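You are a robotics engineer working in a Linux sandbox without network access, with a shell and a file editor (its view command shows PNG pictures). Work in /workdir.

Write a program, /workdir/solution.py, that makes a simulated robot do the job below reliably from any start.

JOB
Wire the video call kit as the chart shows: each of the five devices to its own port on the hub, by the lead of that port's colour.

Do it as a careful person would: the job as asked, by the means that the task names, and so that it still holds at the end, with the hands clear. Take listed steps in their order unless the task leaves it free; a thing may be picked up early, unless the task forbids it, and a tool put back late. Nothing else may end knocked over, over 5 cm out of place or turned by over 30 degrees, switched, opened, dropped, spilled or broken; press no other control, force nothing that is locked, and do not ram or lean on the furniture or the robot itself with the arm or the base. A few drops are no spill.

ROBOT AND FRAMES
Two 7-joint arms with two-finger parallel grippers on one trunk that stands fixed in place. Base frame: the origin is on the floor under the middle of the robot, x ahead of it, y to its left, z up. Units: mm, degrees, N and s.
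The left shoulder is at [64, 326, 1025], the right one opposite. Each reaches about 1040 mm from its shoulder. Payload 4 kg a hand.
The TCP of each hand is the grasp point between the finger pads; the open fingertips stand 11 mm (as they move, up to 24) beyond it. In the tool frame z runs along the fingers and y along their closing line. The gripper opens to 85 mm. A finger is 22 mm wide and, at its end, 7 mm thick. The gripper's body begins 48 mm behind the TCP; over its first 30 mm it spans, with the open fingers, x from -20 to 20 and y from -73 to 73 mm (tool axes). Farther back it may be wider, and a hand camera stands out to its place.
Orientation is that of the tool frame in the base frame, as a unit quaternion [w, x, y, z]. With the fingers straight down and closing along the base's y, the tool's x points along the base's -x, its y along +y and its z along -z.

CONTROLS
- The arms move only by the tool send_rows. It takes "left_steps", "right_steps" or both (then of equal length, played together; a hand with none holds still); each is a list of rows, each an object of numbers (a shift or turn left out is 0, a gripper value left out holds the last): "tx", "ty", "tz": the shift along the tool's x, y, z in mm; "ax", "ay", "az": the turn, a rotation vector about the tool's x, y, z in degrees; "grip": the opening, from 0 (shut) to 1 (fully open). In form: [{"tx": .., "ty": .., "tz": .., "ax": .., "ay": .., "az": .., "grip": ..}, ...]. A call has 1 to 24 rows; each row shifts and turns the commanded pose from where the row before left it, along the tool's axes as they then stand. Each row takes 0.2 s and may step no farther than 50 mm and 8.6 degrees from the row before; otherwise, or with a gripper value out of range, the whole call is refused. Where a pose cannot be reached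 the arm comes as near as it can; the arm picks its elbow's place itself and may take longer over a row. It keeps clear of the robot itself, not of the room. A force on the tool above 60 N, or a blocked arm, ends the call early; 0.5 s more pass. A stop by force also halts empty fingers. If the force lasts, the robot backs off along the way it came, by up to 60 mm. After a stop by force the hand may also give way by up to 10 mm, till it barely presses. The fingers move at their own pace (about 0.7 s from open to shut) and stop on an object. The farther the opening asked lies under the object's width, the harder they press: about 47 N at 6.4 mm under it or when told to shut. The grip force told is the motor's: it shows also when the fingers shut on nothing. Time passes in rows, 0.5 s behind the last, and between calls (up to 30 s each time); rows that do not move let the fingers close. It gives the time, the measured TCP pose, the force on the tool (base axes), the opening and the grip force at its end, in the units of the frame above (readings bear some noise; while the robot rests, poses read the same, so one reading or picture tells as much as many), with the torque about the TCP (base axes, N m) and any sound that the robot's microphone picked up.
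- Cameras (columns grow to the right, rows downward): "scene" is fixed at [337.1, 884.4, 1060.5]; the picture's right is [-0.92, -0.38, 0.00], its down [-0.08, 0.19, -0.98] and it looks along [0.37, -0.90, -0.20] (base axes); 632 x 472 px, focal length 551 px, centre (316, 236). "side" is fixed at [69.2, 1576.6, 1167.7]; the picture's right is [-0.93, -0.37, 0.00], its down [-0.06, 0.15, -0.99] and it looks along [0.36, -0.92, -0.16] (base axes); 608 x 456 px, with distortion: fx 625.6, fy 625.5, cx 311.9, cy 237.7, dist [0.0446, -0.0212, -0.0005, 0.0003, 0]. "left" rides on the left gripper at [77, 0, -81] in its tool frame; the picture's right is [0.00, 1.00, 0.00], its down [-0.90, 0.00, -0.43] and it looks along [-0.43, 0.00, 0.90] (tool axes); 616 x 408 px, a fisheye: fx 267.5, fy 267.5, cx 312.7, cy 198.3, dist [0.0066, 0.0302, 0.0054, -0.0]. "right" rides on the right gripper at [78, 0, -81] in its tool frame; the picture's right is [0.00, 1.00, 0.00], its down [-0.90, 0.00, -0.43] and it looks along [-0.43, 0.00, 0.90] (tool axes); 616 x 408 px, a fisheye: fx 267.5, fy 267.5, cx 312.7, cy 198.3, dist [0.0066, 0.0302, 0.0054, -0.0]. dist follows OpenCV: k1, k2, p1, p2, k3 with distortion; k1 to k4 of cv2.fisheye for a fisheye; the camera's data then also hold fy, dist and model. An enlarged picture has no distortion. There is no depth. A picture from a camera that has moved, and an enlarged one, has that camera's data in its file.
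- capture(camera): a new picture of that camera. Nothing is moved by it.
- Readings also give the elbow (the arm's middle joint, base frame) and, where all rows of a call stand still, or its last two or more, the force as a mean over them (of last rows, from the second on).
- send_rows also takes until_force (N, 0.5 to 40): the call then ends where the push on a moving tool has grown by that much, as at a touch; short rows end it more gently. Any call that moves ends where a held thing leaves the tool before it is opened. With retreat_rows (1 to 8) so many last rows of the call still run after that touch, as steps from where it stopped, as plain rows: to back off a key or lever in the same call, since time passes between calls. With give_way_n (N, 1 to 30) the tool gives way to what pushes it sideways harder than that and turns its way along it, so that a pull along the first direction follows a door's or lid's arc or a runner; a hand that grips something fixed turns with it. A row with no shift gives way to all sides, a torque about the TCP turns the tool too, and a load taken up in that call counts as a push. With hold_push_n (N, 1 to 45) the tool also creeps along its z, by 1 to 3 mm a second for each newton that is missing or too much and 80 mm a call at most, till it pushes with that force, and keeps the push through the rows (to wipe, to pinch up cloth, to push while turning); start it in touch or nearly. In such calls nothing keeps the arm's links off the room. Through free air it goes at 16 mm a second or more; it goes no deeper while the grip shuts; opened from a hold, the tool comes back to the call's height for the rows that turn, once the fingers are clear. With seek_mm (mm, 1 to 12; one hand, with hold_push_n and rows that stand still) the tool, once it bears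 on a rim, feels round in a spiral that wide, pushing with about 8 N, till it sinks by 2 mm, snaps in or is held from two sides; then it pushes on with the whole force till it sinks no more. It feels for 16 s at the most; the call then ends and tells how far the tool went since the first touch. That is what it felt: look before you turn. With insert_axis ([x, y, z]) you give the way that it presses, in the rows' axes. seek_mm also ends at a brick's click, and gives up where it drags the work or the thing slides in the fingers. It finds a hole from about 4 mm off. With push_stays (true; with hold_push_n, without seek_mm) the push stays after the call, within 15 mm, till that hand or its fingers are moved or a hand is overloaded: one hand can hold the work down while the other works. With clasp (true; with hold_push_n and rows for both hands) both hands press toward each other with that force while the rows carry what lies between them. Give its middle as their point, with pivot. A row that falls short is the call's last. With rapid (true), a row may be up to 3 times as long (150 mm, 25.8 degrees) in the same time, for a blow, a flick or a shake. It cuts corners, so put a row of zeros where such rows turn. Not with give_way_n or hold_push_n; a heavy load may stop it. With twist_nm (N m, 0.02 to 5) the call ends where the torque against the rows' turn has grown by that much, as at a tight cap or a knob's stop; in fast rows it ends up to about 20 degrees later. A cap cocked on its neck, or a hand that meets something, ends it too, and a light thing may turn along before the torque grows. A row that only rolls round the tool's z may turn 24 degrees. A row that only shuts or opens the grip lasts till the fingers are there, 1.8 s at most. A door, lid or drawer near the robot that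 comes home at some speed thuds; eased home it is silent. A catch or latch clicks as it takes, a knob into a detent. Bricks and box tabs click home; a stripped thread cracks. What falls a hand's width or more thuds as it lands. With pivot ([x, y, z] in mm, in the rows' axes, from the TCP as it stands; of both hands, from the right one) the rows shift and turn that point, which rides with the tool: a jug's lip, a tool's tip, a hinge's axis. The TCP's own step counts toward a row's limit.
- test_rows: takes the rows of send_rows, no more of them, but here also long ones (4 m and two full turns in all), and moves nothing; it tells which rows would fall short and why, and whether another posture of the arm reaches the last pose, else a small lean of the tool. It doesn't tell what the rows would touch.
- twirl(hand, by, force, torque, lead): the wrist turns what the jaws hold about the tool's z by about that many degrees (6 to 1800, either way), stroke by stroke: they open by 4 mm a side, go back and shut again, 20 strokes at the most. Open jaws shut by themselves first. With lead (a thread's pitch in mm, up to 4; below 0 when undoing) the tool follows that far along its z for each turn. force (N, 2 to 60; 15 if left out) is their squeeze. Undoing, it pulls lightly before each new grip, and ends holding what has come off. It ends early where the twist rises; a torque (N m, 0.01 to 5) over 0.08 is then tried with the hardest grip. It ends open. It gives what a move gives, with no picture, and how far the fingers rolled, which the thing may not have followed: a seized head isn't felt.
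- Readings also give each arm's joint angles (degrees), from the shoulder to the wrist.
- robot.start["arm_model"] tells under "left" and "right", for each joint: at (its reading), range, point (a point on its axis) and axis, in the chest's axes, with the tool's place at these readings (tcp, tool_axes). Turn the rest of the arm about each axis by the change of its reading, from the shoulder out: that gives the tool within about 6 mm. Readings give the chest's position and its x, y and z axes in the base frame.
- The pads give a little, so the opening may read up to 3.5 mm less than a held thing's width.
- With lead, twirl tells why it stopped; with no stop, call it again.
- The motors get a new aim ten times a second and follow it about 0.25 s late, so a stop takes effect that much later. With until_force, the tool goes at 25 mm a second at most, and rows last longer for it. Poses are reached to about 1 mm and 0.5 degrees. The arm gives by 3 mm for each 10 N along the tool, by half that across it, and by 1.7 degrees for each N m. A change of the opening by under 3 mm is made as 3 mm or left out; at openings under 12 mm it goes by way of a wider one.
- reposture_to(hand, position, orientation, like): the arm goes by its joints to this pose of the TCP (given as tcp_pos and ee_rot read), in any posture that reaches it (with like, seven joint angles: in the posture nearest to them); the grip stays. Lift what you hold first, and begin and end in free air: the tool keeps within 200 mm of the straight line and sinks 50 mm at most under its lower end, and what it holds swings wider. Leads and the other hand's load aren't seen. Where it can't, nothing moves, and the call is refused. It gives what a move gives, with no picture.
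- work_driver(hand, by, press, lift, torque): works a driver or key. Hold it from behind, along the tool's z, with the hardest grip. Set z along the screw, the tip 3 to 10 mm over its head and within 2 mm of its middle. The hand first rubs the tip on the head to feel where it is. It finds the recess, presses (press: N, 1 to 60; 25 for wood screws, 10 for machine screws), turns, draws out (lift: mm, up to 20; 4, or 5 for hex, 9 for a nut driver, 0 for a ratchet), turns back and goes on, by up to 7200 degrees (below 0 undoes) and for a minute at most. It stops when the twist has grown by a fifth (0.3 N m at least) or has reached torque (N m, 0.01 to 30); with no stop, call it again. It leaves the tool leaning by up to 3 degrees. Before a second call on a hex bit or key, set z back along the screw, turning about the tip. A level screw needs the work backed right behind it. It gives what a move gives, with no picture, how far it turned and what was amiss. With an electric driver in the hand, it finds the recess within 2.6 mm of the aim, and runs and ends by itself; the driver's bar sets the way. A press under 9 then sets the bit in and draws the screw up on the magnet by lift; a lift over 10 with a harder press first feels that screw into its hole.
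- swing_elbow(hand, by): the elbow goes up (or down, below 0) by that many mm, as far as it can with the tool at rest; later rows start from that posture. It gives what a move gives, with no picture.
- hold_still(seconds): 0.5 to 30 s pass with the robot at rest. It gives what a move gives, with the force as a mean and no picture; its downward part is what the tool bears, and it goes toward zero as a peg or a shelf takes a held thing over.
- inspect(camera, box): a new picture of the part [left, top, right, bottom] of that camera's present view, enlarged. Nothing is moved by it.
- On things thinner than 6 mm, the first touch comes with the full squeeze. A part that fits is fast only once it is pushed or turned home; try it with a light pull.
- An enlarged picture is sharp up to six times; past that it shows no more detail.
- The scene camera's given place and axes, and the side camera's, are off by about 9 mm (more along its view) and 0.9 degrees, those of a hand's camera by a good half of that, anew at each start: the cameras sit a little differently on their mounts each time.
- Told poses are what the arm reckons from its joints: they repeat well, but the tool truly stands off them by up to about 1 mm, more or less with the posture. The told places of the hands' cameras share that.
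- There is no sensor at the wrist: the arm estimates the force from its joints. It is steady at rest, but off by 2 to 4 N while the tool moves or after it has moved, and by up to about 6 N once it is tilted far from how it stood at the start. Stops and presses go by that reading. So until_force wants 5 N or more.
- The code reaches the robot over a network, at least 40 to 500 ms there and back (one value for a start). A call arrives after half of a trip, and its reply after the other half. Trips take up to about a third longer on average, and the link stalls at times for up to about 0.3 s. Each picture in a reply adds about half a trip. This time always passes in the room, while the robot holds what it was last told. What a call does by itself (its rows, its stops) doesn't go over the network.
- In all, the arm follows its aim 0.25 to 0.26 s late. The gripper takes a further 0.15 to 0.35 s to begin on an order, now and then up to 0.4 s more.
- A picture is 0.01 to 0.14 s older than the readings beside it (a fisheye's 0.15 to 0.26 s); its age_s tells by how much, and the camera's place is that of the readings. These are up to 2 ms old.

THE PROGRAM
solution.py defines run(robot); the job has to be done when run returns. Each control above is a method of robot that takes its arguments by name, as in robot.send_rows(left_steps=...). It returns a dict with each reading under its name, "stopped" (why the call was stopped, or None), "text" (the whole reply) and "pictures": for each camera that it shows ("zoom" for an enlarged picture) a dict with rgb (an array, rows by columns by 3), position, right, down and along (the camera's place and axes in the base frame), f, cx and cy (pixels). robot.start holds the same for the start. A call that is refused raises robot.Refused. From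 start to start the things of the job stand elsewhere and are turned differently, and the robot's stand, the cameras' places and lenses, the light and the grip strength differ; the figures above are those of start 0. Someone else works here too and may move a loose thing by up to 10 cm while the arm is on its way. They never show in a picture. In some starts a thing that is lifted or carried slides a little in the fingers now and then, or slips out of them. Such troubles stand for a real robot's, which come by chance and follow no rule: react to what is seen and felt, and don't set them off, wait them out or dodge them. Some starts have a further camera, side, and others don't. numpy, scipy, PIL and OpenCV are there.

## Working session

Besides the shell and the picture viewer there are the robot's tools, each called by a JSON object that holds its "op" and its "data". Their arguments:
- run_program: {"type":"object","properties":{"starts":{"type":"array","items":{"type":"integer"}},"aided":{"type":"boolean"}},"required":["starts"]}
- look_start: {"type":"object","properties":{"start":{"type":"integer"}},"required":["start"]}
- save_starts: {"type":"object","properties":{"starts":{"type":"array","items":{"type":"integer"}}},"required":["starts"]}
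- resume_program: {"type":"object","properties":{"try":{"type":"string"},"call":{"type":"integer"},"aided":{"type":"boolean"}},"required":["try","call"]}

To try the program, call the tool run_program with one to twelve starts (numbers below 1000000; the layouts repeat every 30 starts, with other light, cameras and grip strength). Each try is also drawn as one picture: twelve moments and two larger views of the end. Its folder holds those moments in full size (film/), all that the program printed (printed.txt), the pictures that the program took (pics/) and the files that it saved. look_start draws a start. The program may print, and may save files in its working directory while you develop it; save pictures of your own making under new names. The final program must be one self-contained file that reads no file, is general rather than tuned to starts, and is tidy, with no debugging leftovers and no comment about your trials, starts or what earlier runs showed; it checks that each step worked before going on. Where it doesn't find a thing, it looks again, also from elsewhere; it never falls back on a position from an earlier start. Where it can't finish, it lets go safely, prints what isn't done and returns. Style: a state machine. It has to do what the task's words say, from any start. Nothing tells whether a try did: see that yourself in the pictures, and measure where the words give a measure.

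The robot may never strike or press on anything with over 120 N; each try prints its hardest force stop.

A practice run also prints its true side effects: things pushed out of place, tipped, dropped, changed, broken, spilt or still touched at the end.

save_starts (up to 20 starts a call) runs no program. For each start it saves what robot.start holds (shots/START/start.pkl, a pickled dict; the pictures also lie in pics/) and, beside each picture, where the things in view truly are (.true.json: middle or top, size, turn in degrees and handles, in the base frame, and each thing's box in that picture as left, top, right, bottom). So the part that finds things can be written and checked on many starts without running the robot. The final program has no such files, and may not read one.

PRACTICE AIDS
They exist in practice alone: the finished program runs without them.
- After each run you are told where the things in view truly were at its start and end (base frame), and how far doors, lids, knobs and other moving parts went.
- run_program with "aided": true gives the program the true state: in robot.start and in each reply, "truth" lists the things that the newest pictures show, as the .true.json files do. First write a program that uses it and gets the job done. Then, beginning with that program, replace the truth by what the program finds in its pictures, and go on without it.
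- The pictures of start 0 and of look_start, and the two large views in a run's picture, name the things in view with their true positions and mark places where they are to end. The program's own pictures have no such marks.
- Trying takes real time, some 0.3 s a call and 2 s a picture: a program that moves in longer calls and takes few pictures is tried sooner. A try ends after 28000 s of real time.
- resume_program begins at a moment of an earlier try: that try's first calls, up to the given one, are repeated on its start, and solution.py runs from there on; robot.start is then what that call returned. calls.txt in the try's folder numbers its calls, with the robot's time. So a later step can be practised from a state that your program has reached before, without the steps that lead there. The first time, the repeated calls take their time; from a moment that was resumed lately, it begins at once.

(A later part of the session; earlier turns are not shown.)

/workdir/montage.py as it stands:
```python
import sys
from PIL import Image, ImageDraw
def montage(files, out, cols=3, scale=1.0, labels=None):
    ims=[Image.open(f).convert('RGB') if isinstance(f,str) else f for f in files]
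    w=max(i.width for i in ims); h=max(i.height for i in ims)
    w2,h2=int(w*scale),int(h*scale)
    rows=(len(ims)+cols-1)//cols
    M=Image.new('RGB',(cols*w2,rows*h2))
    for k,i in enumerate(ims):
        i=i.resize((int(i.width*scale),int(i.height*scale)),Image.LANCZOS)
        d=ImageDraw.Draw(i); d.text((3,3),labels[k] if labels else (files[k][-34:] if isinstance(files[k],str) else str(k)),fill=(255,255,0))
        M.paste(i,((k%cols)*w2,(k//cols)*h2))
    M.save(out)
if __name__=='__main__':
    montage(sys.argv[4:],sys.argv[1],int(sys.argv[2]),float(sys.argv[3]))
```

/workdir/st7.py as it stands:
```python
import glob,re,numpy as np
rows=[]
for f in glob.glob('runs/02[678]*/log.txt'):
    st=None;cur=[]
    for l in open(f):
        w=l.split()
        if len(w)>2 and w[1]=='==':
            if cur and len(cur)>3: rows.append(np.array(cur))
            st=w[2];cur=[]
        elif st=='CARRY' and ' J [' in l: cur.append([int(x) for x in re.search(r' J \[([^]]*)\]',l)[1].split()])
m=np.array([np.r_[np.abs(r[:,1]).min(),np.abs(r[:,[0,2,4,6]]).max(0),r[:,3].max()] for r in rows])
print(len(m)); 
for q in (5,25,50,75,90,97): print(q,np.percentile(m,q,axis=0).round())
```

```bash
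cd /workdir && grep -n "def to_port" -A22 tmp/src_026/p4_plan.py; ./py st8.py '02[78]'; echo; ./py st7.py; ./py mv.py 028_start484 028_start471
```

```text
198:def to_port(kit, port, landing, grip):
199-    """With a landing, the whole lead is lifted clear of the others and its free plug laid there."""
200-    position, axes = before(kit, port.place, grip.held, standoff(grip.held))
201-    arrival = [(position - 15 * kit.inward + 50 * Z, axes), (position, axes)]
202-    push = [before(kit, port.place, grip.held, -30)]
203-    if landing is None:
204-        return [[lifted(grip), *arrival], push]
205-    upright = kit.axes @ tool_axes(0, 70)
206-    touch = landing + (kit.cord(port.colour) + 50) * Z + 25 * kit.inward - upright @ grip.held.position
207-    top = touch + 60 * Z
208-    onward = unit((arrival[0][0] - touch) * [1, 1, 0])
209-    return [[lifted(grip), (np.array([top[0], grip.position[1], top[2]]), upright)],
210-            [(top, upright), (touch, upright), (touch + 110 * (onward - Z), upright), *arrival], push]
211-
212-
213-def to_spot(spot, yaw, roll, grip):
214-    """Lay the plug on the table; rolled over far enough, it topples onto its broad side."""
215-    height = grip.held.shape.height / 2 + 8 * (roll != 0)
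216-    position, axes = placing(grip.held, spot + height * Z, turn(yaw * Z) @ turn(roll * X))
217-    return [[lifted(grip), (position + 85 * Z, axes), (position + 20 * Z, axes)], [(position - 10 * Z, axes)]]
218-
219-
220-def by_cord(spot, ahead, length, grip):
blue 13 side 1 dx -19±15 dy 40±17 x [540, 544, 545, 548, 551, 556] |yaw| [50, 72, 74, 81, 82, 85, 86, 87, 88, 90, 91, 100, 110] pitch [-5, -3, -3, -1]
yellow 16 side 2 dx -38±15 dy 10±17 x [514, 531, 534, 536, 538, 539] |yaw| [48, 55, 58, 71, 72, 80, 81, 102, 103, 110, 124, 124, 128, 129, 168, 171] pitch [-11, -2, -1, -1]
white 15 side 3 dx 12±12 dy 11±12 x [571, 573, 581, 581, 587, 589] |yaw| [58, 61, 64, 66, 68, 75, 87, 93, 95, 105, 112, 125, 125, 127, 137] pitch [-17, -6, -1, -1]
red 11 side 0 dx -27±33 dy 31±36 x [538, 541, 546, 546, 548, 556] |yaw| [19, 43, 48, 49, 50, 55, 57, 57, 58, 61, 102] pitch [-6, -5, -2, -1]
green 2 side 1 dx -19±11 dy 39±10 x [590, 592] |yaw| [49, 79] pitch [-6, 1]

101
5 [ 1. 26. 36. 78. 60. 96.]
25 [  5.  48.  60. 102.  78. 104.]
50 [  9.  79. 120. 145.  93. 112.]
75 [ 16. 138. 143. 154. 142. 119.]
90 [ 26. 153. 166. 166. 157. 126.]
97 [ 29. 158. 175. 176. 162. 132.]
##### 028_start484 180b 361b 
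  486 move r yellow [583 -98] [595 -136] [620 65] 90 0] w16.1 | 667y 
  843 l yellow [548 210] -> 248 c(z14 p-20) w16.1 | 
  899 l yellow [543 208] -> 248 c(z14 p-19) w16.1 | 
  959 l yellow [542 205] -> 248 c(z15 p-20) w16.1 | 1016g 
  1129 pull l green cord [622 164] [600 40] [0 -1] 55] cordNone | 1178g 
  1301 l yellow [540 200] -> 248 c(z14 p-20) w16.1 | 
  1357 r white [634 -93] -> -285 w22.1 lay | 1423w 1537w 1642r 1820r 
  1918 l yellow [540 198] -> 248 c(z14 p-20) w16.1 | 
  1960 replug l yellow [690 368] -> 369 [560 284] w16.1 POP SHORT STOPPED lay THUD THUD | 
##### 028_start471 121g 213g 292b 468b 551y 733y 
  820 r white [637 -40] -> -335 [560 100] g10.8 c(z2 p3) w21.3 STOPPED lay | 
  937 r white [619 -50] -> -335 [580 100] BARRED54.2 | 
  949 pull r white cord [603 -96] [580 -185] [0 1] 49] cord742.4 w2.9 | 
  1023 r white [574 -186] -> -335 [580 100] w20.7 SHORT STOPPED lay SHORT | 1233w 1322w 
  1413 l red [622 471] -> 21 [580 -188] BARREDNone | 
  1423 pull l red cord [593 357] [560 165] [0 1] 118] cord742.4 w2.5 | 1525r 1602r 
```

```bash
cd /workdir && grep -n "SHORT" -B14 -A14 runs/028_start484/log.txt | cut -c1-220 | head -120
```

```text
1160- 1968   . rows 9 {'until_force': 6} l [683.4 368.  798.9] err [ 0.  -0.3  0. ] 0.1 F [ 0.1 -0.2  1.6] w 28.3 t 2181.5 J [-28  58 -47  83  56  46 145]  
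1161- 1968 touch False short 0.0
1162- 1968   . rows 1  l [683.5 368.3 799.5] err [0.1 0.  0.6] 0.1 F [ 0.  -0.2  1.7] w 28.3 t 2182.7 J [-28  58 -47  83  56  46 145]  
1163- 1970   . rows 1  l [683.4 368.3 799.4] err [0.  0.  0.5] 0.0 F [-0.3 -0.2  1.7] w 16.1 t 2184.4 J [-28  58 -47  83  56  46 145]  
1164- 1970 width 16.1
1165- 1971   pic 230 GRASP l
1166- 1971 held yellow [0.5, 0.2, 0.0, 0.1, 0.0, -0.1] tip [ 0.5  0.2 -0. ] score 0.41 w 16.1
1167- 1971 wide yellow [0.2, 0.4, 2.6, -0.4, -18.5, -0.3] tip [-1.3  0.3 11.5] score 0.93 w 16.1
1168- 1971 == UNPLUG
1169- 1976   . rows 16  l [639.1 368.4 798.8] err [ 0.7  0.2 -0.1] 0.1 F [ 2.   0.4 -0.4] w 16.1 t 2189.2 J [-31  53 -46  93  57  41 140]  ['heard: pop']
1170- 1976 == CARRY
1171- 1998   . rows 24 {'until_force': 16} l [ 548.8  367.8 1106.5] err [ 0.5 -0.4  0.1] 0.0 F [ 1.4  1.  -2.7] w 16.1 t 2203.0 J [-110   10 -108  124   47    5  142]  
1172- 2003   . rows 6 {'until_force': 16} l [ 525.3  368.1 1184.2] err [ 0.6 -0.1  0. ] 0.3 F [ 0.1  1.  -0.7] w 16.1 t 2207.3 J [-161   15 -151  130   45   -8  145]  
1173- 2007   . rows 24 {'until_force': 16} l [ 524.8  315.8 1183.9] err [0. 0. 0.] 0.0 F [ 0.   2.9 -0.5] w 16.1 t 2210.4 J [-176   15 -175  132   10   -7  172]  
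1174: 2007 SHORT ['left hand out of reach, approached as far as the arm can: row 5 (row 5: joint 1, 3, 7 at its end (1 is at the shoulder); short by 8.0 mm and 0.0 degrees)']
1175- 2007 STOPPED None
1176- 2007 == SET_DOWN
1177- 2007 lay (array([559.8, 464.7, 741.1]), 0, 0)
1178- 2025   . rows 24 {'until_force': 14} l [542.9 426.4 934.3] err [ 0.2 -0.7 -0.5] 0.2 F [2.  0.3 0.3] w 16.1 t 2224.2 J [-53  36 -62 102  42  50 156]  
1179- 2036   . rows 12 {'until_force': 14} l [557.  463.3 782.9] err [-1.1 -0.9 -0.5] 0.2 F [2.  0.3 1.6] w 16.1 t 2231.6 J [-40  58 -48  86  47  62 159]  
1180- 2036 == LET_GO
1181- 2038   . rows 11 {'until_force': 6} l [557.3 464.  770.4] err [-0.8 -0.2  0. ] 0.3 F [ 1.8 -0.1  2.8] w 16.1 t 2234.0 J [-40  59 -47  86  48  60 159] stopped in row 7 (left hand): the force on the tool changed by a
1182- 2039   . rows 1  l [557.6 463.8 771.6] err [-0.5 -0.4  0.2] 0.2 F [ 1.7 -0.9  0.7] w 16.1 t 2235.1 J [-40  59 -48  86  48  61 159]  
1183- 2041   . rows 1  l [557.7 463.9 771.7] err [-0.4 -0.3  0.3] 0.2 F [ 1.8 -0.9  0.9] w 26.5 t 2236.7 J [-40  59 -48  86  48  61 159]  ['heard: thud']
1184- 2042   . rows 5  l [561.2 462.5 831.8] err [-0.6 -1.3  0.5] 0.2 F [ 3.1  0.3 -2.4] w 26.5 t 2238.7 J [-40  54 -50  83  44  67 162]  ['heard: thud']
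1185- 2042 == SURVEY
1186- 2043   . rows 6  l [ 567.6  462.9 1040.7] err [ 0.3 -0.3  0.7] 0.2 F [ 2.2 -1.2 -1.5] w 26.5 t 2241.0 J [-38  43 -56  60  34  95 172]  
1187- 2051   . jump l [ 671.2  563.7 1016.3] err [ 0.1  0.  -0.2] 0.4 F [ 3.  -1.4 -2. ] w 26.5 t 2259.1 J [ -30   52  -31   36   23   91 -167]  
1188- 2051   pic 231 SURVEY l
```

```bash
cd /workdir && cat src/p3_vision.py
```

```text
# ---------------------------------------------------------------- seeing the leads

# Each lead's log(red / green) and log(blue / green), less those of the table top.
HUES = {"red": (0.70, 0.24), "green": (-0.94, -0.18), "blue": (-0.67, 0.86),
        "yellow": (-0.03, -0.92), "white": (-0.19, 0.28)}
GREY = np.array([-0.2, 0.33])


def ramp(values, low, high):
    return np.clip((values - low) / (high - low), 0, 1)


def paint(view, bare):
    """Give the view a map for each lead colour, and one of the table, from the table's colour."""
    shade = np.log(cv2.GaussianBlur(view.rgb.astype(np.float32), (0, 0), 0.9) + 10) - bare
    hue, light = shade[..., ::2] - shade[..., 1:2], shade.mean(2)
    view.maps = {"table": ramp(np.linalg.norm(hue, axis=2), 0.2, 0.12)}
    for colour, (u, v) in HUES.items():
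        length = np.hypot(u, v)
        along = hue @ np.float32([u, v]) / length
        off = np.abs(hue @ np.float32([-v, u])) / length
        if colour == "white":
            share = (ramp(along, 0.06, 0.27) * ramp(along, 0.62, 0.5) * ramp(off, 0.18, 0.1)
                     * ramp(light, -0.45, -0.1))
        else:
            share = (ramp(along, max(GREY @ (u, v) / length, 0.08), 0.75 * length)
                     * ramp(off - 0.15 * along, 0.16, 0.06))
        view.maps[colour] = share.astype(np.float32)
    return view


def table_colour(view, points):
    """The table top's log colour at these of its points; None if too few of them show it."""
    points = points[view.sees(points, 2)]
    if len(points) < 40:
        return None
    shade = np.log(view.sample(view.rgb, points[None])[0].astype(np.float32) + 10)
    middle = np.median(shade, 0)
    alike = np.ptp(shade - middle, axis=1) < 0.12
    return np.median(shade[alike], 0) if alike.mean() > 0.55 else None


def covered(views, points, colours=COLOURS):
    """Which of the points lie on a lead of these colours in every view that sees them."""
    seen = np.array([view.sees(points) for view in views])
    found = np.zeros(len(points), bool)
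    for colour in colours:
        on = np.array([view.sample(view.maps[colour], points[None])[0] > 0.45 for view in views])
        found |= (on | ~seen).all(0)
    return found & seen.any(0)


def lying(colour):
    """The shapes in which this lead's plug may lie: as it should, or on its narrow side."""
    shape = SHAPES[colour]
    on_side = shape._replace(kind="on side", width=shape.height, height=shape.width)
    return [shape] if shape.kind == "round" else [shape, on_side]


@lru_cache(None)
def hulls(shape):
    """Points on the body and on the strain relief, in the plug's frame."""
    edge = 0.8 if shape.kind == "round" else 1.8
    ring = np.array([[0, np.cos(a), np.sin(a)] for a in np.arange(0.01, 2 * np.pi, np.pi / 12)])
    normals = np.concatenate([ring * np.cos(a) + X * np.sin(a) for a in (-1.3, -0.7, -0.1, 0.1, 0.7, 1.3)])
    core = np.sign(normals)
    if shape.kind == "round":
        core[:, 1:] = unit(normals[:, 1:])
    body = core * (np.array([BODY, shape.width, shape.height]) / 2 - edge) + edge * normals
    relief = np.concatenate([3.95 * ring - BODY / 2 * X, 2.85 * ring - (BODY / 2 + RELIEF) * X])
    return body, relief


class Plug:
    """A plug's pose, and how well the pictures bear it out (0 to 1)."""

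    def __init__(self, shape, position, axes, score=0.0):
        self.shape, self.colour = shape, shape.colour
        self.position, self.axes, self.score = position, axes, score

    def at(self, points):
        return self.position + np.asarray(points, float) @ self.axes.T

    @property
    def tip(self):
        return self.at((BODY / 2 + self.shape.nose) * X)

    @property
    def nose(self):
        """The corners of the nose, whose bare metal can look like the white or the blue lead."""
        half = self.shape.nose_width / 2
        across = ([-2.5, 2.5], [-half, half]) if self.shape.kind == "on side" else ([-half, half], [-2.5, 2.5])
        return self.at(grid([BODY / 2, BODY / 2 + self.shape.nose], *across))

    @property
    def yaw(self):
        return heading(self.axes[:, 0])

    @property
    def pitch(self):
        return np.degrees(np.arcsin(self.axes[2, 0]))

    @property
    def roll(self):
        return np.degrees(np.arcsin(self.axes[2, 1]))

    def nudged(self, step):
        return Plug(self.shape, self.at(step[:3]), self.axes @ turn(step[3:]))

    def carried(self, position, axes):
        """This plug, given in a tool's frame, in the base frame."""
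        return Plug(self.shape, position + axes @ self.position, axes @ self.axes, self.score)

    def held(self, position, axes):
        """This plug in the frame of a tool at this pose."""
        return self.carried(-axes.T @ position, axes.T)

    def outline(self, view):
        """Points of the plug's frame along its outline in the view, and the outward normals."""
        scale = view.focal / ((self.position - view.position) @ view.axes[:, 2])
        parts = []
        for hull in hulls(self.shape):
            pixels = view.project(self.at(hull)).astype(np.float32)
            order = cv2.convexHull(pixels, returnPoints=False)[:, 0]
            order = np.r_[order, order[0]]
            edges = np.diff(pixels[order], axis=0)
            length = np.r_[0, np.cumsum(np.linalg.norm(edges, axis=1))]
            where = np.arange(0, length[-1], scale)
            points = np.stack([np.interp(where, length, c) for c in hull[order].T], 1)
            normals = unit(edges[np.searchsorted(length, where, "right") - 1][:, ::-1] * [1, -1])
            parts.append((points, normals, pixels[order]))
        (body, body_normals, body_hull), (relief, relief_normals, relief_hull) = parts
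        cord = view.silhouette(self.at(grid([-BODY / 2, -BODY / 2 - 2 * RELIEF], [-0.1, 0.1], [0])))

        def clear(points, *silhouettes):
            return ~np.any([view.within(s, self.at(points), 0.8 * scale)
                            for s in (*silhouettes, *view.blind)], 0)

        metal = [view.silhouette(self.nose)] if self.colour in ("white", "blue") else []
        keep_body = clear(body, relief_hull, cord, *metal)
        keep_relief = clear(relief, body_hull) & (relief[:, 0] > 0.5 - BODY / 2 - RELIEF)
        return (np.r_[body[keep_body], relief[keep_relief]],
                np.r_[body_normals[keep_body], relief_normals[keep_relief]], scale)

    def edges(self, view, reach):
        """For each outline point: how far out the picture's edge lies, and how strong it is."""
        points, normals, scale = self.outline(view)
        inside = view.sees(self.at(points), 3)
        points, normals = points[inside], normals[inside]
        if not len(points):
            return points, normals, np.zeros(0), np.zeros(0)
        width = max(3, int(6 / scale))
        steps = np.arange(-int(reach * 4) - width, int(reach * 4) + width + 1) / 4
        pixels = view.project(self.at(points))[:, None] + scale * steps[:, None] * normals[:, None]
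        profile = cv2.remap(view.maps[self.colour], (pixels - 0.5).astype(np.float32), None,
                            cv2.INTER_LINEAR, borderMode=cv2.BORDER_REPLICATE)
        drop = np.maximum(profile[:, :-2 * width] - profile[:, 2 * width:], 1e-6)
        steps = steps[width:-width]
        best = steps[np.argmax(drop * np.exp(-0.5 * (steps / reach) ** 2), 1)]
        weight = drop * (np.abs(steps - best[:, None]) <= width / 2)
        weight = np.maximum(weight - 0.5 * weight.max(1, keepdims=True), 0)
        return points, normals / scale, weight @ steps / weight.sum(1), drop.max(1)

    def fit(self, views, spread, reaches=(5, 4, 3, 2, 1.5), pivot=(0, 0, 0)):
        """The pose that matches the outline best, given this pose as a prior.

        The spread is that of the pivot's place and of the turns about it, in the plug's axes.
        """
        def drift(other):
            return np.r_[(other.at(pivot) - self.at(pivot)) @ self.axes, turn_between(self.axes, other.axes)] / spread

        plug = self
        for reach in reaches:
            near = [plug.nudged(step) for step in np.eye(6) * 0.1]
            rows, gaps = [np.array([drift(other) - drift(plug) for other in near]).T * 10], [-drift(plug)]
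            for view in views:
                points, normals, gap, strength = plug.edges(view, reach)
                pixels = view.project(plug.at(points))
                slopes = np.stack([((view.project(other.at(points)) - pixels) * normals).sum(1)
                                   for other in near], 1) * 10
                weight = ramp(strength, 0.15, 0.6) / np.hypot(1, 2.5 * gap / reach) / (0.4 * reach + 0.4)
                rows.append(slopes * weight[:, None])
                gaps.append(gap * weight)
            plug = plug.nudged(np.linalg.lstsq(np.concatenate(rows), np.concatenate(gaps), rcond=None)[0])
        plug.scores = [plug.match(view) for view in views]
        plug.score = float(np.mean(plug.scores))
        return plug

    def tail(self, views):
        """How much more of its colour lies behind the body than ahead of it."""
        points = grid(np.arange(19, 31), [-1, 0, 1], [0])
        shares = [view.sample(view.maps[self.colour], self.at([-points, points])).mean(1) for view in views]
        return float(np.mean(shares, 0) @ [1, -1])

    def match(self, view):
        _, _, gap, strength = self.edges(view, 1.5)
        return float(np.mean(ramp(strength, 0.2, 0.5) * ramp(np.abs(gap), 1.3, 0.6))) if len(gap) > 12 else 0.0


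class Chart:
    """A view laid flat on a level plane, a millimetre to the pixel; rows run along x."""

    def __init__(self, view, low, high, height):
        self.view, self.low, self.height = view, np.floor(low), height
        axes = [np.arange(a, b) for a, b in zip(self.low, high)]
        self.points = grid(*axes, [height]).reshape(len(axes[0]), -1, 3)

    def share(self, name):
        return self.view.sample(self.view.maps[name], self.points)


def plug_guesses(view, shape, place):
    """Level poses for a plug that lies about this place, the likeliest first."""
    half = shape.width / 2
    inner = np.r_[grid(np.arange(-13, 14, 3.2), [2 - half, 0, half - 2], [0]), grid(np.arange(-17, -34, -1.5), [0], [0])]
    outer = np.r_[grid(np.arange(-22, 14, 3.2), [-half - 4, half + 4], [0]), grid([20, 22, 24, 26], [-3, 0, 3], [0]),
                  grid([-22, -25], [-6, 6], [0])]
    poses = [Plug(shape, place + turn(yaw * Z)[:, 0] * slide, turn(yaw * Z))
             for yaw in range(0, 360, 10) for slide in (-8, -4, 0, 4, 8)]
    values = view.sample(view.maps[shape.colour], np.array([pose.at(np.r_[inner, outer]) for pose in poses]))
    merit = values[:, :len(inner)].mean(1) - values[:, len(inner):].mean(1)
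    best = poses[np.argmax(merit)]
    opposite = np.array([pose.axes[:, 0] @ best.axes[:, 0] < 0 for pose in poses])
    return best, poses[np.argmax(np.where(opposite, merit, -9))]


def likelihood(plug):
    return plug.score - 0.08 * (plug.shape.kind == "on side")


def find_plugs(views, colour, low, high, table, hidden=()):
    """Loose plugs of this colour on the table between two corners, apart from the hidden ones."""
    height = table + SHAPES[colour].height / 2
    disc = cv2.getStructuringElement(cv2.MORPH_ELLIPSE, (9, 9))
    plugs = []
    for view in views:
        chart = Chart(view, low, high, height)
        share = view.maps[colour].copy()
        for plug in hidden:
            hull = cv2.convexHull(view.project(plug.at(1.2 * hulls(plug.shape)[0])).astype(np.int32))
            cv2.fillConvexPoly(share, hull, 0)
        thick = cv2.erode((view.sample(share, chart.points) > 0.5).astype(np.uint8), disc, borderValue=0)
        count, _, sizes, middles = cv2.connectedComponentsWithStats(thick)
        for size, (column, row) in zip(sizes[1:, cv2.CC_STAT_AREA], middles[1:]):
            place = chart.points[int(row), int(column)]
            if size < 12 or any(np.linalg.norm(place - p.position) < 12 for p in plugs):
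                continue
            seeing = [v for v in views if v.sees(place, 25)]
            if not seeing:
                continue
            fits = []
            for shape in lying(colour):
                if not any(fit.score > 0.85 for fit in fits):
                    both = [guess.fit(seeing, (10, 10, 2.5, 8, 6, 20))
                            for guess in plug_guesses(view, shape, place)]
                    fits.append(max(both, key=lambda p: p.score + 0.5 * p.tail(seeing)))
            plugs += [fit for fit in fits if fit.score > 0.5]
    best = []
    for plug in sorted(plugs, key=likelihood, reverse=True):
        if all(np.linalg.norm(plug.position - other.position) > 13 for other in best):
            best.append(plug)
    return best


def plug_in(kit, port, views):
    """The plug that these views show in this port, home or not; None if there is none."""
    seat, fits = kit.seat(port), []
    for view, out in product(views, (0, 7)):
        view = view.placed(view.position, view.axes)
        view.blind = [view.silhouette(port.place + CORNERS @ kit.axes.T)]
        fits.append(seat.nudged(-out * np.eye(6)[0]).fit([view], (3, 1.5, 0.5, 0.3, 0.2, 0.3), (3, 2, 1.5)))
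    best = max(fits, key=lambda plug: plug.score)
    return best if best.score > 0.45 else None


def cord_at(views, colour, place, heights=(0,)):
    """The single straight piece of this cord about here, at these heights over the place, as a Plug."""
    points = grid(np.arange(-14, 15), np.arange(-14, 15), heights)
    points = place + points[np.linalg.norm(points[:, :2], axis=1) < 14]
    points = points[covered(views, points, [colour])]
    if len(points) < 45:
        return None
    _, spread, directions = np.linalg.svd((points - points.mean(0))[:, :2] / np.sqrt(len(points)), False)
    if spread[0] < 6 or spread[1] > 2:
        return None
    return Plug(Shape(colour, "cord", CORD, CORD, 0, 0), points.mean(0), turn(heading(directions[0]) * Z))


def cord_over(views, colour, place):
    """The piece of this cord nearest to a place on the table, though it may be raised off it."""
    points = place + grid(np.arange(-24, 25, 2), np.arange(-24, 25, 2), np.arange(0, 46, 2))
    points = points[covered(views, points, [colour])]
    if not len(points):
        return None
    nearest = points[np.argmin(np.linalg.norm((points - place) * [1, 1, 0.4], axis=1))]
    piece = cord_at(views, colour, nearest, np.arange(-16, 27, 2))
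    if piece and piece.position[2] < place[2] + 4:
        return cord_at(views, colour, np.array([*piece.position[:2], place[2]])) or piece
    return piece
```

```bash
cd /workdir && cat devlib.py | head -80; cat show.py; grep -n " held \| wide \|pic .* GRASP" runs/028_start484/log.txt | cut -c1-150 | head -50; ./py st8.py '02[36]'
```

```text
import pickle, numpy as np, cv2, importlib, sys, subprocess, os
from PIL import Image, ImageDraw
from montage import montage
np.set_printoptions(precision=1,suppress=True,linewidth=220)
def load(run):
    out=[]
    with open(f'/workdir/runs/{run}/data.pkl','rb') as f:
        while True:
            try: out.append(pickle.load(f))
            except EOFError: break
    import glob
    files=sorted(glob.glob(f'/workdir/runs/{run}/pics/*zoom*.png'),key=lambda f:int(os.path.basename(f).split('_')[0]))
    for d,f in zip([d for k,d in out if k=='pic'],files):
        d['file']=f
        if 'rgb' not in d['pic']: d['pic']=Lazy(d['pic'],f)
    return out
class Lazy(dict):
    def __init__(s,d,f): super().__init__(d); s.f=f
    def __missing__(s,k):
        if k!='rgb': raise KeyError(k)
        return np.array(Image.open(s.f).convert('RGB'))
    def get(s,k,d=None): return s[k] if k=='rgb' else super().get(k,d)
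def lib():
    import glob,types
    t=''.join(open(p).read() for p in sorted(glob.glob('/workdir/src/p*.py')))
    t+='\ndef log(*a): pass\ndef log_arm(*a): pass\ndef keep(*a): pass\ndef dump(*a): pass\ndef tag(*a): pass\n'
    open('/workdir/tmp/offl.py','w').write(t); sys.path.insert(0,'/workdir/tmp'); import offl; return offl
def pics(D,tag=None): return [d for k,d in D if k=='pic' and (tag is None or d['tag'].startswith(tag))]
def draw(S,view,plugs,half=None,size=300):
    im=Image.fromarray(view.rgb); 
    if half:
        c=view.project(plugs[0].position); sc=view.focal/((plugs[0].position-view.position)@view.axes[:,2]); r=half*sc
        box=(c[0]-r,c[1]-r,c[0]+r,c[1]+r); im=im.transform((size,size),Image.EXTENT,box,Image.BILINEAR); f=lambda p:(p-c+r)*size/2/r
    else: f=lambda p:p
    dr=ImageDraw.Draw(im)
    for p in plugs:
        for q in f(view.project(p.at(p.outline(view)[0]))): dr.point(q.tolist(),fill='cyan' if p.colour in('red','yellow') else 'magenta')
        q=f(view.project(p.tip)); dr.ellipse([q[0]-2,q[1]-2,q[0]+2,q[1]+2],outline='cyan')
    return im
def painted(S,d,bare=None):
    v=S.View(d['pic']).corrected(d['error'])
    b=S.table_colour(v,S.grid(np.arange(490,690,7),np.arange(-500,700,7),[740]))
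    return S.paint(v,b if b is not None else bare)
def pictimes(run):
    out={}
    for l in open(f'/workdir/runs/{run}/log.txt'):
        w=l.split()
        if len(w)>2 and w[1]=='pic': out[int(w[2])]=int(w[0])
    return out
def pics_at(run,times,D=None):
    D=D or load(run); T=pictimes(run); P=[d for d in pics(D) if 'file' in d]
    return [min(P,key=lambda d:abs(T[d['n']]-t)) for t in times]
def walk(S,run):
    """yield (kind, data, last picture, painted view maker, time)"""
    D=load(run); T=pictimes(run); bare={}; last=None
    for k,d in D:
        if k=='pic':
            last=d
            if d['tag']=='SURVEY' and d['hand'] not in bare:
                v=S.View(d['pic']).corrected(d['error']); b=S.table_colour(v,S.grid(np.arange(490,690,7),np.arange(-500,700,7),[740]))
                if b is not None: bare[d['hand']]=b
        yield k,d,last,(lambda p=last: S.paint(S.View(p['pic']).corrected(p['error']),bare[p['hand']])),(T[last['n']] if last else 0)
def replay(S,run):
    """yield (time, Scene, arms) for each survey of a run"""
    st=pickle.load(open('/workdir/shots/0/start.pkl','rb')); arms=[S.Arm(None,n,st) for n in ('left','right')]
    kit=object.__new__(S.Kit); V=[]
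    for k,d,last,view,t in walk(S,run):
        if k=='kit':
            kit.ports=[S.Port(c,p) for c,p in d['ports']]; kit.axes=d['axes']; kit.inward=kit.axes[:,0]; kit.table=kit.ports[0].place[2]-41.8
        if k=='pic' and d['tag']=='SURVEY': V.append(view)
        if k=='scene':
            for p,w in zip(kit.ports,d["wired"]): p.wired=w; p.plug=kit.seat(p) if w else None
            P=[S.Plug(S.SHAPES[c] if isinstance(c,str) else S.Shape(*c),p,a,s) for c,p,a,s in d['plugs']]
            yield t,(lambda V=V,P=P: S.Scene(kit,[v() for v in V],P)),arms
            V=[]
def showplan(p): return ' '.join(map(str,(p.kind,p.arm.name[0],p.plug.colour,p.plug.shape.kind,p.plug.position[:2].round(),'->',p.port and round(p.port.place[1]),route_args(p.route),'grip %.1f cost %.1f'%(p.grip.cost,p.cost)))).replace('array','')

from functools import partial
def route_args(r):
    out = []
# show.py cols scale run:t1,t2 run:t..
from devlib import *
ims=[];lab=[]
for a in sys.argv[3:]:
    run,ts=a.split(':'); ts=[int(t) for t in ts.split(',')]
    for d,t in zip(pics_at(run,ts),ts):
        ims.append(Image.open(d['file']).convert('RGB').rotate(180)); lab.append('%s %d %s'%(run,t,d['tag']))
montage(ims,'/workdir/tmp/m.png',int(sys.argv[1]),float(sys.argv[2]),lab)
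102:  198   pic 28 GRASP l
103:  199 held blue [1.1, 0.2, -0.0, 0.0, 0.0, -0.1] tip [ 1.1  0.1 -0. ] score 1.00 w 16.8
104:  199 wide blue [0.9, 0.2, 0.2, -0.2, 0.5, -0.2] tip [ 0.9  0.1 -0.1] score 1.00 w 16.8
114:  290 held blue [0.0, 0.2, -0.1, 0.2, 0.0, -0.1] tip [ 0.   0.2 -0.1] score 1.00 w 16.8
115:  290 wide blue [0.2, 0.3, -0.2, 0.3, 0.4, 0.0] tip [ 0.2  0.3 -0.4] score 1.00 w 16.8
183:  381   pic 41 GRASP l
184:  381 held blue [1.2, 0.5, 0.0, 0.2, 0.0, -0.2] tip [ 1.2  0.4 -0. ] score 1.00 w 16.8
185:  381 wide blue [0.8, 0.4, 0.3, 0.2, 0.7, -0.2] tip [ 0.8  0.3 -0. ] score 1.00 w 16.8
191:  405 held blue [0.6, -0.3, 0.0, 0.0, 0.0, 0.3] tip [ 0.6 -0.1  0. ] score 1.00 w 17.2
192:  405 wide blue [0.7, -0.2, -0.0, 0.1, -0.1, 0.4] tip [ 0.7 -0.1  0. ] score 1.00 w 17.2
259:  503   pic 54 GRASP r
260:  503 held yellow [3.2, 0.6, 0.0, -0.5, -0.1, -0.1] tip [3.2 0.6 0.1] score 0.90 w 16.1
261:  503 wide yellow [1.2, 0.8, 1.0, -0.3, -3.6, 0.1] tip [1.1 0.9 2.8] score 1.00 w 16.1
316:  691   pic 65 GRASP l
317:  691 held yellow [1.5, 0.4, -0.0, -0.1, 0.0, -0.2] tip [ 1.5  0.3 -0. ] score 1.00 w 16.1
318:  691 wide yellow [1.2, 0.3, 0.4, 0.0, 1.9, -0.2] tip [ 1.2  0.3 -0.5] score 1.00 w 16.1
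327:  778 held yellow [0.2, -0.1, -0.5, 0.1, 0.0, 0.1] tip [ 0.2 -0.1 -0.5] score 1.00 w 16.1
328:  778 wide yellow [0.3, -0.1, -0.3, 0.4, 2.7, 0.2] tip [ 0.2 -0.  -1.6] score 1.00 w 16.1
393:  865   pic 78 GRASP l
394:  865 held yellow [-0.1, 0.8, 0.0, -0.0, -0.0, -0.7] tip [-0.1  0.5  0. ] score 0.43 w 16.1
395:  865 wide yellow [0.0, 0.8, 0.0, -0.1, -0.9, -0.8] tip [0.  0.4 0.5] score 0.39 w 16.1
442:  920   pic 89 GRASP l
443:  920 held yellow [-0.5, 1.1, -0.0, -0.2, 0.0, 0.1] tip [-0.5  1.1 -0. ] score 0.46 w 16.1
444:  920 wide yellow [-0.2, 0.9, -0.3, -0.5, 0.7, -0.3] tip [-0.2  0.8 -0.7] score 0.43 w 16.1
491:  981   pic 100 GRASP l
492:  981 held yellow [-0.2, 1.0, -0.0, -0.3, 0.0, -0.0] tip [-0.2  1.  -0. ] score 0.45 w 16.1
493:  981 wide yellow [-0.0, 0.8, -0.2, 0.1, 1.1, -0.5] tip [-0.   0.6 -0.7] score 0.41 w 16.1
540: 1035   pic 111 GRASP l
541: 1035 held green [1.8, 0.3, 0.0, 0.2, -0.0, -0.4] tip [1.8 0.2 0. ] score 1.00 w 16.1
542: 1035 wide green [1.1, 0.3, 0.6, 0.2, -0.1, -0.3] tip [1.1 0.2 0.6] score 1.00 w 16.1
548: 1062 held green [0.3, 0.0, -0.2, -0.1, 0.0, 0.3] tip [ 0.3  0.2 -0.2] score 1.00 w 16.1
549: 1062 wide green [0.3, 0.1, -0.1, -0.0, 0.5, 0.5] tip [ 0.3  0.4 -0.4] score 1.00 w 16.1
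650: 1201   pic 134 GRASP l
651: 1201 held green [3.7, 0.5, 0.0, -2.5, -0.1, 0.5] tip [3.7 0.7 0.1] score 1.00 w 16.1
652: 1201 wide green [1.2, 0.7, 1.0, -4.6, -0.3, 0.4] tip [1.2 0.9 1.1] score 1.00 w 16.1
659: 1233 held green [-0.0, -0.1, 0.4, -1.5, -0.0, 0.3] tip [-0.   0.1  0.4] score 1.00 w 16.1
660: 1233 wide green [0.4, 0.2, 0.2, -2.3, -0.9, 0.5] tip [0.4 0.4 0.6] score 1.00 w 16.1
726: 1323   pic 147 GRASP l
727: 1323 held yellow [-0.1, 0.9, 0.0, -0.1, -0.0, -0.4] tip [-0.1  0.6  0. ] score 0.43 w 16.1
728: 1323 wide yellow [-0.0, 0.8, -0.0, -0.2, -0.4, -0.6] tip [-0.   0.5  0.2] score 0.43 w 16.1
772: 1371   pic 158 GRASP r
773: 1371 held white [1.5, 0.0, -0.0, 0.7, 0.0, -1.6] tip [ 1.5 -0.6 -0. ] score 1.00 w 22.1
774: 1371 wide white [0.9, -0.1, 0.2, 0.6, 1.3, -1.8] tip [ 0.9 -0.8 -0.3] score 1.00 w 22.1
826: 1446   pic 169 GRASP r
827: 1446 held white [2.9, -0.1, 0.0, -0.2, -0.0, -0.3] tip [ 2.9 -0.2  0. ] score 0.98 w 21.2
828: 1446 wide white [1.6, -0.1, 1.3, 0.1, -1.4, -0.2] tip [ 1.6 -0.2  1.9] score 1.00 w 21.2
835: 1474 held white [-0.0, 0.0, 0.2, -0.5, -0.0, -0.6] tip [-0.  -0.3  0.2] score 0.89 w 20.7
836: 1474 wide white [0.4, 0.5, 0.6, 1.4, -6.3, 0.8] tip [0.3 0.8 3.2] score 0.97 w 20.7
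904: 1554   pic 182 GRASP l
905: 1555 held white [2.1, 0.1, 0.0, -0.2, -0.0, 0.0] tip [2.1 0.1 0. ] score 1.00 w 20.7
blue 21 side 3 dx -28±11 dy 57±19 x [527, 527, 535, 540, 544, 546] |yaw| [35, 57, 59, 60, 64, 74, 78, 78, 80, 82, 83, 84, 85, 85, 86, 88, 90, 91, 91, 105, 112] pitch [-6, -3, -3, -3]
yellow 23 side 4 dx -8±26 dy 28±48 x [520, 538, 540, 547, 550, 556] |yaw| [2, 26, 28, 32, 32, 41, 46, 48, 49, 54, 55, 64, 64, 74, 82, 82, 83, 94, 95, 96, 98, 101, 155] pitch [-5, -4, -3, -3]
white 17 side 0 dx -11±16 dy 53±41 x [532, 540, 543, 547, 549, 552] |yaw| [51, 54, 60, 63, 71, 73, 74, 79, 79, 81, 89, 90, 90, 93, 96, 97, 100] pitch [-23, -8, -7, -5]
red 18 side 0 dx -8±33 dy 52±59 x [527, 541, 545, 548, 555, 557] |yaw| [26, 28, 38, 40, 41, 41, 44, 48, 50, 53, 53, 56, 56, 61, 63, 63, 65, 82] pitch [-9, -5, -3, -3]
green 1 side 1 dx -22±0 dy 10±0 x [538] |yaw| [83] pitch [3]
```

```bash
cd /workdir && ./py show.py 4 0.6 028_start484:865,920,1971,691,778,503,1474,1446
```

```text
(no output)
```

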